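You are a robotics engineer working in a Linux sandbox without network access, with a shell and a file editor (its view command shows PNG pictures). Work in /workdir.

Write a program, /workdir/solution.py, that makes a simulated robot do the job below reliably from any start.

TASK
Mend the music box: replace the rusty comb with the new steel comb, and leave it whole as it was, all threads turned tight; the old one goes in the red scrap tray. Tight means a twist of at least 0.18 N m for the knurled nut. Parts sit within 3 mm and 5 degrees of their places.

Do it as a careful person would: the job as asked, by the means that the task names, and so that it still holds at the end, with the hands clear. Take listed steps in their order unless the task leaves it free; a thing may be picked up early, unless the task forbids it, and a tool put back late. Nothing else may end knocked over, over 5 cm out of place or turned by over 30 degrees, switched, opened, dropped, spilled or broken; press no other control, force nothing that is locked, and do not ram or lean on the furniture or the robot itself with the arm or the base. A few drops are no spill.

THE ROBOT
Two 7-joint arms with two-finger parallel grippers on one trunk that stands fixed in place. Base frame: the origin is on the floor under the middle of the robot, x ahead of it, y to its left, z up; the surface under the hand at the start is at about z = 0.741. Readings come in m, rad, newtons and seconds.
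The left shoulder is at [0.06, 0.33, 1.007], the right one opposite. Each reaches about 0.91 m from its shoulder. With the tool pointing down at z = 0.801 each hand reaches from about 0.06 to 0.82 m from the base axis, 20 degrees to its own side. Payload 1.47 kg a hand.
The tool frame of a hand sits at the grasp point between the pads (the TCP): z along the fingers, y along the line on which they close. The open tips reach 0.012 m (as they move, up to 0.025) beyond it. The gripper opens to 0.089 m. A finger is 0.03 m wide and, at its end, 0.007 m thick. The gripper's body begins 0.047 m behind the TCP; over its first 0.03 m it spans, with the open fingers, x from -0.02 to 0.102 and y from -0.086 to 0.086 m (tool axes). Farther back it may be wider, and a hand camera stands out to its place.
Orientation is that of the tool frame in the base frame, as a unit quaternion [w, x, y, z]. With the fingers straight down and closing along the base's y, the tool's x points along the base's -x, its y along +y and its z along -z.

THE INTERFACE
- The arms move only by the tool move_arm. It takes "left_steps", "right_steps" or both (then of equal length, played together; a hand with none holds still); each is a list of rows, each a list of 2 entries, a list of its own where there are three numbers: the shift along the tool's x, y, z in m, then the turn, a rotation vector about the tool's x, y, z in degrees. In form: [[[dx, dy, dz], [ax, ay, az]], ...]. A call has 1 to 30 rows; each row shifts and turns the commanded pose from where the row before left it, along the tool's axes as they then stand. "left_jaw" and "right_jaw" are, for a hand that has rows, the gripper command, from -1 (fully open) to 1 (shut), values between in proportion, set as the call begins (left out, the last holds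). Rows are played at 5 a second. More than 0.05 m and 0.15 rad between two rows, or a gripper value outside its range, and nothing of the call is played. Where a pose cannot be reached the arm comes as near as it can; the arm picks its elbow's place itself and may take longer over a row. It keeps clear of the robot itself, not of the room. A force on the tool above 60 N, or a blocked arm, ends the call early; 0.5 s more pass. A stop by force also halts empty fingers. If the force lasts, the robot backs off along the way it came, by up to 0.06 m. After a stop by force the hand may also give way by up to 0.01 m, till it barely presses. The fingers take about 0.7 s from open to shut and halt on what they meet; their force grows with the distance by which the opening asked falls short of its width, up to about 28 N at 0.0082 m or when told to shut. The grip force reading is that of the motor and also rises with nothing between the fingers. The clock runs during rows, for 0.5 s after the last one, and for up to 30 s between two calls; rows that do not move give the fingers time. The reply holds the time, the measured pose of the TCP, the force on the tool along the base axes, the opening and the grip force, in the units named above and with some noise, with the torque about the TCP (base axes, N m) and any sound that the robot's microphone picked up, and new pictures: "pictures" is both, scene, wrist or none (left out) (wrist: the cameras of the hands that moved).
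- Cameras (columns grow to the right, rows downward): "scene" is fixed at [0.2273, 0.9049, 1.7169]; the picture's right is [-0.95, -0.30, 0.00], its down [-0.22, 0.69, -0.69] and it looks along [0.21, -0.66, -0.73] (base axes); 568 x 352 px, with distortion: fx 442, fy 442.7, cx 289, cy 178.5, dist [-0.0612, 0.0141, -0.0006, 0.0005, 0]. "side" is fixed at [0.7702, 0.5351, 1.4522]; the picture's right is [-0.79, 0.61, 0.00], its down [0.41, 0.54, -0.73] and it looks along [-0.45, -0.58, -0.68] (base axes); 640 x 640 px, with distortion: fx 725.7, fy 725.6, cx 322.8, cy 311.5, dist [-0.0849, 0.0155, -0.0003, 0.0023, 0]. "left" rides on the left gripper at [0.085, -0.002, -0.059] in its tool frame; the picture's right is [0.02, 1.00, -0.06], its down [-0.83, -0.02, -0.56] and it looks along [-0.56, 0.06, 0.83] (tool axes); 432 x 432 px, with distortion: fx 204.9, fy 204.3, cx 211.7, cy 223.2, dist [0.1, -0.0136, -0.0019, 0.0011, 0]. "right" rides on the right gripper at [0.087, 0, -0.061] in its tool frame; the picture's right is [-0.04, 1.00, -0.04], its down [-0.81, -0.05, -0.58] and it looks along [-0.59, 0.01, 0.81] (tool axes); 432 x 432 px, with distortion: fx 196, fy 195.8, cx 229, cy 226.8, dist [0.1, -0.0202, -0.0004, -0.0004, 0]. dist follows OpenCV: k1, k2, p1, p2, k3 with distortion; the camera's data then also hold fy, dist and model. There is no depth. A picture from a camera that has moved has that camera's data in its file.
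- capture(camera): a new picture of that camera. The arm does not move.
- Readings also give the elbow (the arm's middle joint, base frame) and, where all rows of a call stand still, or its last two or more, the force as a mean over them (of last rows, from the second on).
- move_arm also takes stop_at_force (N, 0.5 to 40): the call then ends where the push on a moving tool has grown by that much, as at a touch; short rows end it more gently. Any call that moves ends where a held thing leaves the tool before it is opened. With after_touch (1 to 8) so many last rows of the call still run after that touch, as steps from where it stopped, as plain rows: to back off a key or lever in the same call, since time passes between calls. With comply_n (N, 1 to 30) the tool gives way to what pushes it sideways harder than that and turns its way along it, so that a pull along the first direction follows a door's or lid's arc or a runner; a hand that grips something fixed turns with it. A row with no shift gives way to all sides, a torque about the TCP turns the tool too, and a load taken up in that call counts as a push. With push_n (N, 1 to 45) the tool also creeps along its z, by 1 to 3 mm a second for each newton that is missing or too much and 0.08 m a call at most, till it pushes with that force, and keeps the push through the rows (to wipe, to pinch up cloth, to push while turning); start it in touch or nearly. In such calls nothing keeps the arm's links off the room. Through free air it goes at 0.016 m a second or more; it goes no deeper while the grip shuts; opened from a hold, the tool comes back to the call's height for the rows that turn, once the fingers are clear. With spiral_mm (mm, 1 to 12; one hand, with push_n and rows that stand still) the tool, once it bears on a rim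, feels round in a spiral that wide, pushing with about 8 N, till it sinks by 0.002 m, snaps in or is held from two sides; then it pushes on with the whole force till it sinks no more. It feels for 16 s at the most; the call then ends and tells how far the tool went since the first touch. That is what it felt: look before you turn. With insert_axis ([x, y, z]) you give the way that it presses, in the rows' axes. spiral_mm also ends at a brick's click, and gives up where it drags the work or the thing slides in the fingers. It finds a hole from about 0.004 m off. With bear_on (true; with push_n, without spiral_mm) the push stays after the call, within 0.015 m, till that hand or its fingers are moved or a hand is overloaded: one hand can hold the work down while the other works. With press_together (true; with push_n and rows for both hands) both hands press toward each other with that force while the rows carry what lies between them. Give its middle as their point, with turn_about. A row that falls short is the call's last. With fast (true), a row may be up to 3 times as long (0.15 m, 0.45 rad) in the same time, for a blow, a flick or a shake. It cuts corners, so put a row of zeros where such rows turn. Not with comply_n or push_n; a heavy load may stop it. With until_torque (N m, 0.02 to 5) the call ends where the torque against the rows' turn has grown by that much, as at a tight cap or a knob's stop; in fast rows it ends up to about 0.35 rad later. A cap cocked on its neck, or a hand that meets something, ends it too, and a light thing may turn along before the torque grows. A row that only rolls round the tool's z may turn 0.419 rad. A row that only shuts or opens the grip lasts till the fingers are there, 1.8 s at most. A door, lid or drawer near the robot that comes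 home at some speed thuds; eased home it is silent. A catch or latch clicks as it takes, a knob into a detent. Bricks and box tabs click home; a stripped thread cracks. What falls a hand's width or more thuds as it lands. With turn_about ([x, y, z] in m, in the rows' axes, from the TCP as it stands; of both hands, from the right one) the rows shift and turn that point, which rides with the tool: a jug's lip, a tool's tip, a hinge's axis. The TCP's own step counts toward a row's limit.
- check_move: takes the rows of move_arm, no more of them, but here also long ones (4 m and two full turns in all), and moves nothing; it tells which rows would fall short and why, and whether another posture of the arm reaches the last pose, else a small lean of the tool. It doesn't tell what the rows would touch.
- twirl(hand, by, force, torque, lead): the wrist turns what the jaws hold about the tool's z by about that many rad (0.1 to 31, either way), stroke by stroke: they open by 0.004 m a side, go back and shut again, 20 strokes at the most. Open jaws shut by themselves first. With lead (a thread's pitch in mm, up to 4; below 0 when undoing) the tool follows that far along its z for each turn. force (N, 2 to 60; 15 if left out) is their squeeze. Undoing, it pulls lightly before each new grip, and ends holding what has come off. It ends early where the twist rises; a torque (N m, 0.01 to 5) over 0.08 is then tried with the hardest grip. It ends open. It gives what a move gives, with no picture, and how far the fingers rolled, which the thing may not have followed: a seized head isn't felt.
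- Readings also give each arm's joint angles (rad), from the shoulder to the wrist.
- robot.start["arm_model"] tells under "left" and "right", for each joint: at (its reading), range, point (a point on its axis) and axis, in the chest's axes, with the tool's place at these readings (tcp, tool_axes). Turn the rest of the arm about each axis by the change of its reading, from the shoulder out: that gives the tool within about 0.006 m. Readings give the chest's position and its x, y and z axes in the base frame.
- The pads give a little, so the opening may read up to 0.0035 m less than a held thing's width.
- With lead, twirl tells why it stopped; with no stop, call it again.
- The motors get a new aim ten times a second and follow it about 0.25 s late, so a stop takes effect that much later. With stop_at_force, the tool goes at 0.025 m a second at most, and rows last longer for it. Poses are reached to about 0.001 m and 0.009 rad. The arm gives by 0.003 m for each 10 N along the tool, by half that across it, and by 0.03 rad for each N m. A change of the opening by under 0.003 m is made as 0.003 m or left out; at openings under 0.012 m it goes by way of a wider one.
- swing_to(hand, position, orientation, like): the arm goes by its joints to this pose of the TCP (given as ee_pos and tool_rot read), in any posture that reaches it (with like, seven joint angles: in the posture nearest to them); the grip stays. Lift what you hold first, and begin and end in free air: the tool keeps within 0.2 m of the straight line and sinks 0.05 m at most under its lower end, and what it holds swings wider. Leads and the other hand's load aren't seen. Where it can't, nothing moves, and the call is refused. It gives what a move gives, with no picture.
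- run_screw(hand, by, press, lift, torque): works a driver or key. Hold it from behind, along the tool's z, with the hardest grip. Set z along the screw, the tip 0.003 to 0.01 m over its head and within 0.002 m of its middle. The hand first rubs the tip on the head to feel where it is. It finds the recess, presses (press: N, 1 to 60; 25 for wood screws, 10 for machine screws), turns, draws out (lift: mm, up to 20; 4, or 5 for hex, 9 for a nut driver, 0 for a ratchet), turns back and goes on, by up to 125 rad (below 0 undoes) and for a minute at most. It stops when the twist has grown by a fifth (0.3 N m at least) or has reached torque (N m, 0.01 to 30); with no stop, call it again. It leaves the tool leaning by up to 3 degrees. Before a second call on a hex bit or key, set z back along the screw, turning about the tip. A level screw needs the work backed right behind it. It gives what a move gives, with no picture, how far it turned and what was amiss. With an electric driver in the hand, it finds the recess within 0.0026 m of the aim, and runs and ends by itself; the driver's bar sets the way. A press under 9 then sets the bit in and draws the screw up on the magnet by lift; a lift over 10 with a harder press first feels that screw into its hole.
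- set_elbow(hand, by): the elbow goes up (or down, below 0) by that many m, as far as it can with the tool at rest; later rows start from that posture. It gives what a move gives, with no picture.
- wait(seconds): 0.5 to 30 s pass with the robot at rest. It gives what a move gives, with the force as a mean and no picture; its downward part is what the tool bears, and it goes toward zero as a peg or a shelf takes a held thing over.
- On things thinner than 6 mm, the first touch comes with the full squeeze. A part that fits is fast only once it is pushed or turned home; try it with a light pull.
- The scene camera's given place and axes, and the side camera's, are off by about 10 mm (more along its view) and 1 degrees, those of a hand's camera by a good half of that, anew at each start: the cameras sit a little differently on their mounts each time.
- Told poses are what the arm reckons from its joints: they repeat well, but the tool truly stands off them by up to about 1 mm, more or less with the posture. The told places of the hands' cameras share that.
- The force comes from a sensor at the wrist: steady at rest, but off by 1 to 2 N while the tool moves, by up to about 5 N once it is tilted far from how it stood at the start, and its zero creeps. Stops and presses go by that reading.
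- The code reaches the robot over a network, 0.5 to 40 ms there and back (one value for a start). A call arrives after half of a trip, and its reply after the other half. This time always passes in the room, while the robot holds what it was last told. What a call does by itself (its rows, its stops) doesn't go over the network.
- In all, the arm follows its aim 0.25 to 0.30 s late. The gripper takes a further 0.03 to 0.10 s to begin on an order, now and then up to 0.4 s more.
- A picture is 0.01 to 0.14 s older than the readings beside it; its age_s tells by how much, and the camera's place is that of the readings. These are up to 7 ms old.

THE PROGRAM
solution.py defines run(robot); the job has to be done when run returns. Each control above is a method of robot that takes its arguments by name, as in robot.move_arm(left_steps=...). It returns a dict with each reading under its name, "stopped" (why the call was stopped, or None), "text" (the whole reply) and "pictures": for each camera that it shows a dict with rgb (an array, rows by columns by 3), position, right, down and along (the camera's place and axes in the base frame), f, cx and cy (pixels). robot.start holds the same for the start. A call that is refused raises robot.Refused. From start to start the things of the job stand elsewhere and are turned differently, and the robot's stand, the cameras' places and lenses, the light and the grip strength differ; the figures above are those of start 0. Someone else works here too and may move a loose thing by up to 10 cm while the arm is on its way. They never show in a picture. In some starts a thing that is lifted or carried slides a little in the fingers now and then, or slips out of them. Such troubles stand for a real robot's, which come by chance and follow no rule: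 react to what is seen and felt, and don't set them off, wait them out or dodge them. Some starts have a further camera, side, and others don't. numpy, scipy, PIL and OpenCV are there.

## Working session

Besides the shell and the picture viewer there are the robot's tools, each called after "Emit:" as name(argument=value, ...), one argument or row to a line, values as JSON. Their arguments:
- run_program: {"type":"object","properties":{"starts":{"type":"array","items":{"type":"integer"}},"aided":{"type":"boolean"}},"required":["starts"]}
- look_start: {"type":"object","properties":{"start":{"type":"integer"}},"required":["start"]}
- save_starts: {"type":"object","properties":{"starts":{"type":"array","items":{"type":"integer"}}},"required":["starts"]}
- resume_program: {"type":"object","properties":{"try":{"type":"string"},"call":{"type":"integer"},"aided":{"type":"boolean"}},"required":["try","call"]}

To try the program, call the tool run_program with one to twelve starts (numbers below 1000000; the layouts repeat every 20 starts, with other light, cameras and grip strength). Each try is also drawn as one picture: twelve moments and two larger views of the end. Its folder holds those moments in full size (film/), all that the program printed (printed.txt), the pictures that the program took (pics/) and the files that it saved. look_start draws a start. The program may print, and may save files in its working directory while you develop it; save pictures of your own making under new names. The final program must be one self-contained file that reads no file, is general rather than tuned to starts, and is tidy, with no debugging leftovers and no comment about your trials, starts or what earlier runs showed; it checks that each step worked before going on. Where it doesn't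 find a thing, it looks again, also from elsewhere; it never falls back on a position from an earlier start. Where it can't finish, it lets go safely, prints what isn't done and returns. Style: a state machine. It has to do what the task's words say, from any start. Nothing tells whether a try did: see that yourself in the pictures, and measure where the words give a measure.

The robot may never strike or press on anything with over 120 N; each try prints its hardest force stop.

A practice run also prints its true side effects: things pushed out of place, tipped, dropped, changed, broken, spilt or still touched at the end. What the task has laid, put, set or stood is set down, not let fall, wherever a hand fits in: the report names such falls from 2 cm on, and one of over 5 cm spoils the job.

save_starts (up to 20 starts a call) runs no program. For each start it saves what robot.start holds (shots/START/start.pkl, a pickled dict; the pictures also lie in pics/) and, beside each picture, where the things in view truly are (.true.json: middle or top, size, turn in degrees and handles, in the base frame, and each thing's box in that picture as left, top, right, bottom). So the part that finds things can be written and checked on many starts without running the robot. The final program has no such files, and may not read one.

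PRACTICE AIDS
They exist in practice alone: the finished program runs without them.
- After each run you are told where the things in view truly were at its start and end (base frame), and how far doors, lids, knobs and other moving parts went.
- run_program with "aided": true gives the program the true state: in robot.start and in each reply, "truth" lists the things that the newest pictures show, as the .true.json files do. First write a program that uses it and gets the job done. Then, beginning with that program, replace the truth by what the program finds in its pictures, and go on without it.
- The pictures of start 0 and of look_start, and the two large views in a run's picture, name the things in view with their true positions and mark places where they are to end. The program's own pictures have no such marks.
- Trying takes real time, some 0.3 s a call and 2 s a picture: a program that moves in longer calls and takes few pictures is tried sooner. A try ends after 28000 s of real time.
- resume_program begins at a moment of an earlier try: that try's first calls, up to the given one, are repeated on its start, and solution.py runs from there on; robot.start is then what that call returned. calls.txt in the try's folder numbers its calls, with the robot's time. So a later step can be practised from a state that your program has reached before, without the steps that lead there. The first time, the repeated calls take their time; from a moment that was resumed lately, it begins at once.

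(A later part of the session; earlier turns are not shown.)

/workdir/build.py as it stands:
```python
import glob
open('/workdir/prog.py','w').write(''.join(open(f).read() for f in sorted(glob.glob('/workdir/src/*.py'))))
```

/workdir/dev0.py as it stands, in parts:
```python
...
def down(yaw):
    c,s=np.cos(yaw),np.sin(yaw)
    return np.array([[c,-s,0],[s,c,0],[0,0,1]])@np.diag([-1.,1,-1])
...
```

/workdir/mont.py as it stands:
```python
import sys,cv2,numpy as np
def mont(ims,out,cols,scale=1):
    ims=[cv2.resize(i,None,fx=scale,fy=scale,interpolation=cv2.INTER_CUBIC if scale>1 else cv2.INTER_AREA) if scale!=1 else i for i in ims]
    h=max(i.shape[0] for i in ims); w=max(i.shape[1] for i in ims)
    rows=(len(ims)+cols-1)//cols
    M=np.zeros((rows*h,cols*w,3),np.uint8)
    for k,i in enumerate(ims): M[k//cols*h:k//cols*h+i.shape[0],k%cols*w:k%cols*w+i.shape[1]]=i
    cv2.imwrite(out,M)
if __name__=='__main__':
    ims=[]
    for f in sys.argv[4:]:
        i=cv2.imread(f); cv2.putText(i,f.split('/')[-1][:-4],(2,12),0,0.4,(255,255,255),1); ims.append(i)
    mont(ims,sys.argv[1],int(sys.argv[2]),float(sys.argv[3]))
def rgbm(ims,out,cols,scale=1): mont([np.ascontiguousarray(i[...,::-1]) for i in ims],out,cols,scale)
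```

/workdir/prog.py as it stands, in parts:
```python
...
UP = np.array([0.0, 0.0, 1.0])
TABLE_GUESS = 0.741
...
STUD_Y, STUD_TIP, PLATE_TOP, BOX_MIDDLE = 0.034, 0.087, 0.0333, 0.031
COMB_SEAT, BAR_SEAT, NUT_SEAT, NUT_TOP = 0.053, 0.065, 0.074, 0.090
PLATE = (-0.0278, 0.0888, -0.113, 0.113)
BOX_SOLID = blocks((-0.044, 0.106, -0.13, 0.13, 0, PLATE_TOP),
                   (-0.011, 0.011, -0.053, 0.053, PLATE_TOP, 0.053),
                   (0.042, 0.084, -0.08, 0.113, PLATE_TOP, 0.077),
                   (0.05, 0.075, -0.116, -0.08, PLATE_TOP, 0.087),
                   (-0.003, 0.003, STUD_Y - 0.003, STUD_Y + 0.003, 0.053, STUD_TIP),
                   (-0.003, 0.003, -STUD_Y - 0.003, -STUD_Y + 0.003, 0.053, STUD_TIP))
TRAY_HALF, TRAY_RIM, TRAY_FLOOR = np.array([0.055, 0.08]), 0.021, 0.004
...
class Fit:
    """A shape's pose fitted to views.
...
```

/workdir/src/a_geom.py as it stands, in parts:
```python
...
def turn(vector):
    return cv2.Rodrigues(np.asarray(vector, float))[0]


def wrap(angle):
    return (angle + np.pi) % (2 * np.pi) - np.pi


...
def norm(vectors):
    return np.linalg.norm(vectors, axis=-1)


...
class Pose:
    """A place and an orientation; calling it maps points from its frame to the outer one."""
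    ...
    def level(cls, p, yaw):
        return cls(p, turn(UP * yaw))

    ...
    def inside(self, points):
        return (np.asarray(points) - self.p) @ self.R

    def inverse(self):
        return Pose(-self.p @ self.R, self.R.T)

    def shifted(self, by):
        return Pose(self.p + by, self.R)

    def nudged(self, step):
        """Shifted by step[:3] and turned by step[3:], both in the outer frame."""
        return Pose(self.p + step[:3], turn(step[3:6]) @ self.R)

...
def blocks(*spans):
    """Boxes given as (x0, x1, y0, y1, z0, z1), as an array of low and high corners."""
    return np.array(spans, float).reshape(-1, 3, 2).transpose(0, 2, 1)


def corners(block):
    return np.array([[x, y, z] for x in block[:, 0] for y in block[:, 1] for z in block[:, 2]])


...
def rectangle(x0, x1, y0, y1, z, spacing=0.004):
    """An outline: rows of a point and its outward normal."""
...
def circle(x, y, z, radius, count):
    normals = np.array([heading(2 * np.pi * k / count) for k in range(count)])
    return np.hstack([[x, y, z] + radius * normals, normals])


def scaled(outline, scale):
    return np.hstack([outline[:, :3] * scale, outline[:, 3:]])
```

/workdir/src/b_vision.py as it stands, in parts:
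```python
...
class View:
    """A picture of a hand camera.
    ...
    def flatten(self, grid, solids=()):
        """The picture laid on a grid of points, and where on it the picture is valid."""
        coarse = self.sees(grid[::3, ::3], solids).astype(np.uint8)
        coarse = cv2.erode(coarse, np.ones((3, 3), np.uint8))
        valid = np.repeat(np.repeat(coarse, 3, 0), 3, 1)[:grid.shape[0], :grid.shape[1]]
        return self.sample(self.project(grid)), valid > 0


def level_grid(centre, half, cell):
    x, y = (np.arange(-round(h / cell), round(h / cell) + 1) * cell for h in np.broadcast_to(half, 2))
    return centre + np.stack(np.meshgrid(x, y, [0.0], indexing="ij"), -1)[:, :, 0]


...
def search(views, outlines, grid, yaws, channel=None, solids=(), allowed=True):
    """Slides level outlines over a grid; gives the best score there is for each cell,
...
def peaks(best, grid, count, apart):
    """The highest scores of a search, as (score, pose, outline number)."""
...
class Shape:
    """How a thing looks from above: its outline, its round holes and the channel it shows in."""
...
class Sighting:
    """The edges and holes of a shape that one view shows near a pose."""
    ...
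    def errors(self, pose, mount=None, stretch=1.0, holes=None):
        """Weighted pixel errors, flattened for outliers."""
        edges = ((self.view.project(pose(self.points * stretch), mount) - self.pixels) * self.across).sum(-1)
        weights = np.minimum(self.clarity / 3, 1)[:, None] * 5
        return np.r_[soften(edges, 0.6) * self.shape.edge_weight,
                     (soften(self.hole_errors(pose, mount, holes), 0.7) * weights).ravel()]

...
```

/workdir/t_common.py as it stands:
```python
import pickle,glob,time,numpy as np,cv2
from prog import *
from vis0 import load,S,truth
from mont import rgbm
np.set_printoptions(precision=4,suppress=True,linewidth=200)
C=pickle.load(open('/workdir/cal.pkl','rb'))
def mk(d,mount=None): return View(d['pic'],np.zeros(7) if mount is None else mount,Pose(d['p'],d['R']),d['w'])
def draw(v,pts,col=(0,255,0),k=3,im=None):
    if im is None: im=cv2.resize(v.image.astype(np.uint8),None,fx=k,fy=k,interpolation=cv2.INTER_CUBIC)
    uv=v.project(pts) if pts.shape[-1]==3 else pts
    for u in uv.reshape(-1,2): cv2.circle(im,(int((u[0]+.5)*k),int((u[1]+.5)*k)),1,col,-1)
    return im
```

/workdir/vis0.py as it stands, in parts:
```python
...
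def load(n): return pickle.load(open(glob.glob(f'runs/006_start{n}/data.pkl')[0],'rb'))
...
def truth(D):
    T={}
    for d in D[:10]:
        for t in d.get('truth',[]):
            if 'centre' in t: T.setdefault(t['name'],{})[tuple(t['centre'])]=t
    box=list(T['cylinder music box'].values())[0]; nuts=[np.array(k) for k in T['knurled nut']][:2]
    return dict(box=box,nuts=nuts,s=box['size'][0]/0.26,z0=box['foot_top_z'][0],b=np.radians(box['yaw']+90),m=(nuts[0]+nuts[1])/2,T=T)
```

```bash
cd /workdir && cat > src/c_arm.py <<'E'


# ---------------------------------------------------------------- arms
# An aim is [x, y, z, yaw, pitch, roll] of the tool; with all angles zero it points down.

DOWN = np.diag([-1.0, 1.0, -1.0])
STILL = [[0.0, 0.0, 0.0], [0.0, 0.0, 0.0]]


class Setback(Exception):
    """A step didn't work out; the job looks again and goes on."""


class GiveUp(Exception):
    """The job can't be finished."""


def tool_pose(aim):
    return Pose(aim[:3], Rotation.from_euler("ZYX", aim[3:]).as_matrix() @ DOWN)


def raised(aim, by):
    return aim + np.r_[UP * by, 0, 0, 0]


def drawn_back(aim, by):
    return aim - np.r_[tool_pose(aim).R[:, 2] * by, 0, 0, 0]


class Arm:
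    """One arm. Rows count from the commanded pose, so that pose is kept here as aim."""

    def __init__(self, robot, side):
        self.robot, self.side = robot, side
        self.sign = 1 if side == "left" else -1
        self.shoulder = np.array([0.06, 0.33 * self.sign, 1.007])
        self.mount = np.r_[np.zeros(6), 0.005]
        self.calibrated = False
        self.reply = robot.start
        self.aim = self.measured()

    def read(self, name):
        return np.array(self.reply[f"{self.side}_{name}"])

    @property
    def tool(self):
        w, x, y, z = self.read("tool_rot")
        return Pose(self.read("ee_pos"), Rotation.from_quat([x, y, z, w]).as_matrix())

    @property
    def opening(self):
        return float(self.read("grip_width"))

    @property
    def stopped(self):
        return self.reply["stopped"] or ""

    def bearing(self, point):
        """About the forearm's heading at a point, which is the one yaw the wrist can't take."""
        return np.arctan2(point[1] - 0.42 * self.sign, point[0] - 0.08)

    def aim_at(self, tool, twist=np.pi):
        """The aim for a tool pose, its yaw unwrapped around the given twist of the wrist."""
        yaw, pitch, roll = Rotation.from_matrix(tool.R @ DOWN).as_euler("ZYX")
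        middle = self.bearing(tool.p) + self.sign * twist
        return np.r_[tool.p, middle + wrap(yaw - middle), pitch, roll]

    def measured(self):
        return self.aim_at(self.tool, self.read("joint angles")[6] + np.pi)

    def twist(self, aim):
        return self.sign * (aim[3] - self.bearing(aim))

    def reaches(self, aim):
        wrist = drawn_back(aim, 0.25)[:3] - self.shoulder
        out = norm(wrist[:2])
        return out > 0.2 and np.hypot(out - 0.076, wrist[2]) < 0.62 and abs(self.twist(aim) - np.pi) < 2.75

    def upright(self, point, yaw):
        """An aim pointing down at a point, as near to the yaw as the wrist allows."""
        twist = np.clip(self.twist(self.aim_at(Pose(point, turn(UP * yaw) @ DOWN))), 0.5, 2 * np.pi - 0.5)
        return np.r_[point, self.bearing(point) + self.sign * twist, 0, 0]

    def play(self, rows, opening=None, **options):
        if opening is not None:
            options[f"{self.side}_jaw"] = float(np.clip(1 - 2 * opening / 0.089, -1, 1))
        self.reply = self.robot.move_arm(**{f"{self.side}_steps": rows}, **options)

    def pause(self, rows=1, opening=None, **options):
        self.play([STILL] * rows, opening, **options)

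    def follow(self, aims, step=0.03, opening=None, stop_at_force=None):
        """Goes through the aims in straight lines. Gives False if it stopped at a touch."""
        path = [self.aim]
        for aim in aims:
            change = aim - path[-1]
            count = int(np.ceil(max(norm(change[:3]) / step, np.abs(change[3:]).sum() / 0.14, 1)))
            path += list(np.linspace(path[-1], aim, count + 1)[1:])
        options = {"stop_at_force": stop_at_force} if stop_at_force else {}
        for first in range(0, len(path) - 1, 30):
            part = path[first:first + 31]
            poses = [tool_pose(aim) for aim in part]
            moves = [a.inverse() @ b for a, b in zip(poses, poses[1:])]
            self.play([[m.p.tolist(), Rotation.from_matrix(m.R).as_rotvec(degrees=True).tolist()]
                       for m in moves], opening, **options)
            self.aim, opening = part[-1], None
            if self.stopped:
                self.take_up(part)
                if stop_at_force and "force on the tool changed" in self.stopped:
                    return False
                raise Setback(self.stopped)
            if self.astray():
                self.pause(2)
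                if self.astray():
                    self.aim = self.measured()
                    raise Setback("the arm fell short of its aim")
        return True

    def astray(self):
        error = self.measured() - self.aim
        return norm(error[:3]) > 0.005 or norm(error[3:]) > 0.04

    def take_up(self, path):
        """After a stop, the commanded pose is where the tool got to on its path."""
        here = self.measured()
        line = np.concatenate([np.linspace(a, b, 40) for a, b in zip(path, path[1:])])
        off = norm((line - here) * [1, 1, 1, 0.2, 0.2, 0.2])
        self.aim = line[off.argmin()] if off.min() < 0.003 else here

    def settle(self, aim):
        """Goes to an aim in free air and takes out what error is left."""
        for _ in range(3):
            self.follow([aim], step=0.01)
            self.pause()
            error = self.measured() - aim
            if np.abs(error[:3]).max() < 0.0005 and np.abs(error[3:]).max() < 0.008:
                return
            self.aim = self.aim + 0.7 * error
        self.follow([aim], step=0.01)

    def feel(self, aim, force, step=0.002):
        """Moves gently toward an aim; gives True if it touched something on the way."""
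        return not self.follow([aim], step=step, stop_at_force=force)

    def force(self):
        self.pause(3)
        return self.read("mean force")

    def look(self):
        self.pause(pictures="wrist")
        return View(self.reply["pictures"][self.side], self.mount, self.tool, self.opening)

    def spiral(self, push):
        self.pause(5, push_n=push, spiral_mm=4)
        self.pause(2)
        self.aim = self.measured()

    def twirl(self, by, **options):
        """Gives how far the fingers rolled."""
        self.reply = self.robot.twirl(hand=self.side, by=by, force=20, **options)
        self.aim = self.measured()
        return abs(self.reply.get("fingers rolled", by))
E
cat > src/d_world.py <<'E'


# ---------------------------------------------------------------- the things

class Part:
    """A loose part: its shape, how it is gripped, its seat on the box and where it is now."""

    def __init__(self, name, scale, solid, outline, holes, bore, grip_height, seat):
        self.name = name
        self.solid = solid * scale
        self.shape = Shape(scaled(outline, scale), np.array(holes) * scale, bore * scale, None, 0.5)
        self.width, self.height = 2 * self.solid[0, 1, 0], self.solid[0, 1, 2]
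        self.grip_height = grip_height
        self.seat = Pose(np.array(seat) * scale)
        self.round = len(holes) == 1
        self.toothed = len(solid) > 1
        self.pose = None
        self.on_studs = False


def make_nut(name, scale, y):
    return Part(name, scale, blocks((-0.013, 0.013, -0.013, 0.013, 0, 0.016)), circle(0, 0, 0.016, 0.0126, 28),
                [(0, 0, 0.016)], 0.003, 0.003, (0, y, NUT_SEAT))


def make_bar(scale):
    return Part("clamp bar", scale, blocks((-0.009, 0.009, -0.052, 0.052, 0, 0.009)),
                rectangle(-0.009, 0.009, -0.052, 0.052, 0.009),
                [(0, STUD_Y, 0.009), (0, -STUD_Y, 0.009)], 0.0035, 0.002, (0, 0, BAR_SEAT))


def make_comb(name, scale):
    teeth = rectangle(0.009, 0.0415, -0.054, 0.054, 0.003)
    outline = np.r_[rectangle(-0.009, 0.009, -0.055, 0.055, 0.012), teeth[teeth[:, 3] > 0.5]]
    solid = blocks((-0.009, 0.009, -0.055, 0.055, 0, 0.012), (0.009, 0.0415, -0.054, 0.054, 0, 0.003))
    return Part(name, scale, solid, outline, [(0, STUD_Y, 0.012), (0, -STUD_Y, 0.012)], 0.0035, 0.005,
                (0, 0, COMB_SEAT))


class Tray:
    def __init__(self, pose, half):
        self.pose, self.half = pose, half

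    @property
    def shape(self):
        x, y = self.half
        return Shape(rectangle(-x, x, -y, y, TRAY_RIM), channel=redness)

    @property
    def solid(self):
        x, y = self.half
        wall = 0.005
        return blocks((-x, wall - x, -y, y, 0, TRAY_RIM), (x - wall, x, -y, y, 0, TRAY_RIM),
                      (-x, x, -y, wall - y, 0, TRAY_RIM), (-x, x, y - wall, y, 0, TRAY_RIM),
                      (-x, x, -y, y, 0, TRAY_FLOOR))

    def holds(self, part):
        points = self.pose.inside(part.pose(np.concatenate([corners(block) for block in part.solid])))
        return (np.abs(points[:, :2]) < self.half).all() and points[:, 2].min() < TRAY_FLOOR + 0.004

    def refit(self, views, solids=(), resize=True):
        """Fits the rim's place and size; gives how well the pictures bear it out."""
        slack = np.array([0.02, 0.02, 0.2] + [0.1 if resize else 1e-6] * 2)

        def unpack(x):
            x = x * slack
            return self.pose.nudged([x[0], x[1], 0, 0, 0, x[2]]), np.r_[1 + x[3:], 1]

        def residuals(x):
            pose, stretch = unpack(x)
            return np.concatenate([sighting.errors(pose, stretch=stretch) for sighting in sightings] + [x])

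        for reach in (0.012, 0.006, 0.003):
            sightings = [Sighting(view, self.shape, self.pose, reach, solids) for view in views]
            self.pose, stretch = unpack(least_squares(residuals, np.zeros(5), max_nfev=15, x_scale=0.2).x)
            self.half = self.half * stretch[:2]
        return Fit(views, self.shape, self.pose, [0.001, 0.001, 0, 0, 0, 0], [0.002], solids).edges


class Bench:
    """The table top as the survey shows it: where it is bare, and what stands around."""

    CELL = 0.005

    def __init__(self, views, table, solids):
        self.grid = level_grid(np.array([0.5, 0.0, table]), (0.4, 0.7), self.CELL)
        bare, seen, behind = (np.zeros(self.grid.shape[:2], bool) for _ in range(3))
        for view in views:
            rgb, valid = view.flatten(self.grid, solids)
            behind |= view.flatten(self.grid)[1] & ~valid
            log = np.log(cv2.medianBlur(rgb.astype(np.uint8), 3) + 12.0)
            colour = np.dstack([log[..., 0] - log[..., 1], log[..., 1] - log[..., 2], 0.2 * log[..., 1]])
            near = valid & (np.abs(self.grid[..., 0] - 0.42) < 0.15) & (np.abs(self.grid[..., 1]) < 0.45)
            bare |= valid & (norm((colour - np.median(colour[near], 0)) * [1, 0.6, 1]) < 0.14)
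            seen |= valid
        other = np.uint8(~bare & (seen | ~behind))
        other = cv2.morphologyEx(other, cv2.MORPH_OPEN, np.ones((3, 3), np.uint8))
        self.beyond = cv2.morphologyEx(other, cv2.MORPH_OPEN, disc(16)) > 0
        self.room = cv2.distanceTransform(1 - other, cv2.DIST_L2, 3) * self.CELL
        self.inset = cv2.distanceTransform(np.uint8(~self.beyond), cv2.DIST_L2, 3) * self.CELL
        depth = cv2.distanceTransform(np.uint8(self.beyond), cv2.DIST_L2, 3) * self.CELL
        tops = self.grid + np.minimum(0.02 + 1.6 * depth, 0.3)[..., None] * UP
        standing = self.beyond & (self.grid[..., 0] > 0.5) & (np.abs(self.grid[..., 1]) < 0.5)
        self.clutter = tops[::2, ::2][standing[::2, ::2]]

    def at(self, layer, points):
        cells = np.rint((np.asarray(points)[..., :2] - self.grid[0, 0, :2]) / self.CELL).astype(int)
        cells = np.clip(cells, 0, np.array(layer.shape) - 1)
        return layer[cells[..., 0], cells[..., 1]]


def disc(size):
    return cv2.getStructuringElement(cv2.MORPH_ELLIPSE, (size + 1, size + 1))


def find_box(views, centre, half):
    """The box by the edges of its brass plate: pose (or its half turn), scale and score."""
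    grid = level_grid(centre + UP * PLATE_TOP, half, 0.003)
    plate = rectangle(*(np.array(PLATE) - [BOX_MIDDLE, BOX_MIDDLE, 0, 0]), 0)
    scales = (0.9, 0.94, 0.98, 1.02, 1.06, 1.1, 1.14)
    best = search(views, [scaled(plate, s) for s in scales], grid, np.radians(np.arange(-90, 90, 3)), goldness)
    score, middle, number = peaks(best, grid, 1, 0.05)[0]
    return middle @ Pose((-BOX_MIDDLE * scales[number], 0, -PLATE_TOP)), scales[number], score


def half_turned(box, scale):
    return box @ Pose.level((2 * BOX_MIDDLE * scale, 0, 0), np.pi)


def find_tray(views, centre, half, solids):
    grid = level_grid(centre + UP * 0.015, half, 0.003)
    halves = [np.array([x, y]) for x in (0.048, 0.056) for y in (0.072, 0.082)]
    outlines = [rectangle(-x, x, -y, y, 0) for x, y in halves]
    best = search(views, outlines, grid, np.radians(np.arange(-90, 90, 4)), redness, solids)
    score, pose, number = peaks(best, grid, 1, 0.05)[0]
    return Tray(pose.shifted(-UP * 0.015), halves[number]), score
E
python3 build.py; cat > t6.py <<'E'
from t_common import *
ims=[]
for n in S:
    D=load(n); T=truth(D); V=[mk(d) for d in D if d['tag']=='survey']; t=time.time()
    box,s,sc=find_box(V,np.array([.45,0,TABLE_GUESS]),(.3,.5)); sol=[(box,BOX_SOLID*s)]
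    tray,ts=find_tray(V,np.array([.45,0,TABLE_GUESS]),(.3,.6),sol); e=tray.refit(V[1:],sol)
    tr=[t for d in D[:2] for t in d['truth'] if t['name']=='red scrap tray'][0]
    B=Bench(V,TABLE_GUESS,sol+[(tray.pose,tray.solid)])
    print(n,((box.p-T['m'])[:2]*1e3).round(),'%.0f %.2f %.2f'%(np.degrees(box.yaw-T['b']),s-T['s'],sc),'tray %.2f %.2f'%(ts,e),((tray.pose.p-tr['top'])[:2]*1e3).round(),((tray.half[::-1]*2-tr['size'])*1e3).round(),'%.1f'%(time.time()-t))
    a,va=V[0].flatten(B.grid); b,vb=V[1].flatten(B.grid); im=np.where(((B.grid[...,1]>0)&va|~vb)[...,None],a,b)*(va|vb)[...,None]
    im[(B.room==0)&~B.beyond]=(0,255,0); im[B.beyond]=im[B.beyond]*.5+(0,0,120)
    ims.append(im[::-1,::-1].astype(np.uint8))
rgbm(ims,'v/a.png',3,2)
E
python3 t6.py
```

```text
21 [6. 7.] -2 -0.02 0.59 tray 0.54 0.72 [5. 2.] [9. 7.] 1.0
22 [-2. -8.] 0 -0.01 0.62 tray 0.72 0.74 [ -8. -11.] [11. 14.] 1.0
23 [1. 1.] 1 -0.02 0.65 tray 0.72 0.73 [-1.  2.] [7. 8.] 1.0
25 [-6.  3.] 1 -0.04 0.49 tray 0.74 0.78 [-9.  4.] [3. 8.] 1.0
26 [-7.  9.] 1 -0.03 0.76 tray 0.72 0.76 [-12.   4.] [-0.  5.] 0.9
27 [ 2. -2.] 0 -0.01 0.61 tray 0.70 0.77 [-9.  0.] [ 5. 13.] 1.0
28 [-6. -4.] 1 -0.03 0.63 tray 0.66 0.77 [-13.  -2.] [ 7. 10.] 1.0
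31 [-3. -5.] 0 -0.01 0.59 tray 0.73 0.76 [-8. -3.] [11. 15.] 1.0
32 [ -7. -15.] 0 -0.00 0.66 tray 0.67 0.78 [ -8. -13.] [ 2. 12.] 0.9
36 [ 2. -3.] -1 0.04 0.66 tray 0.60 0.79 [ -1. -11.] [10. 17.] 1.0
38 [-2.  3.] -1 0.02 0.76 tray 0.63 0.77 [-5.  4.] [ 3. 11.] 1.0
39 [-4. -4.] 0 -0.08 0.69 tray 0.69 0.75 [-6.  5.] [2. 9.] 1.0
```

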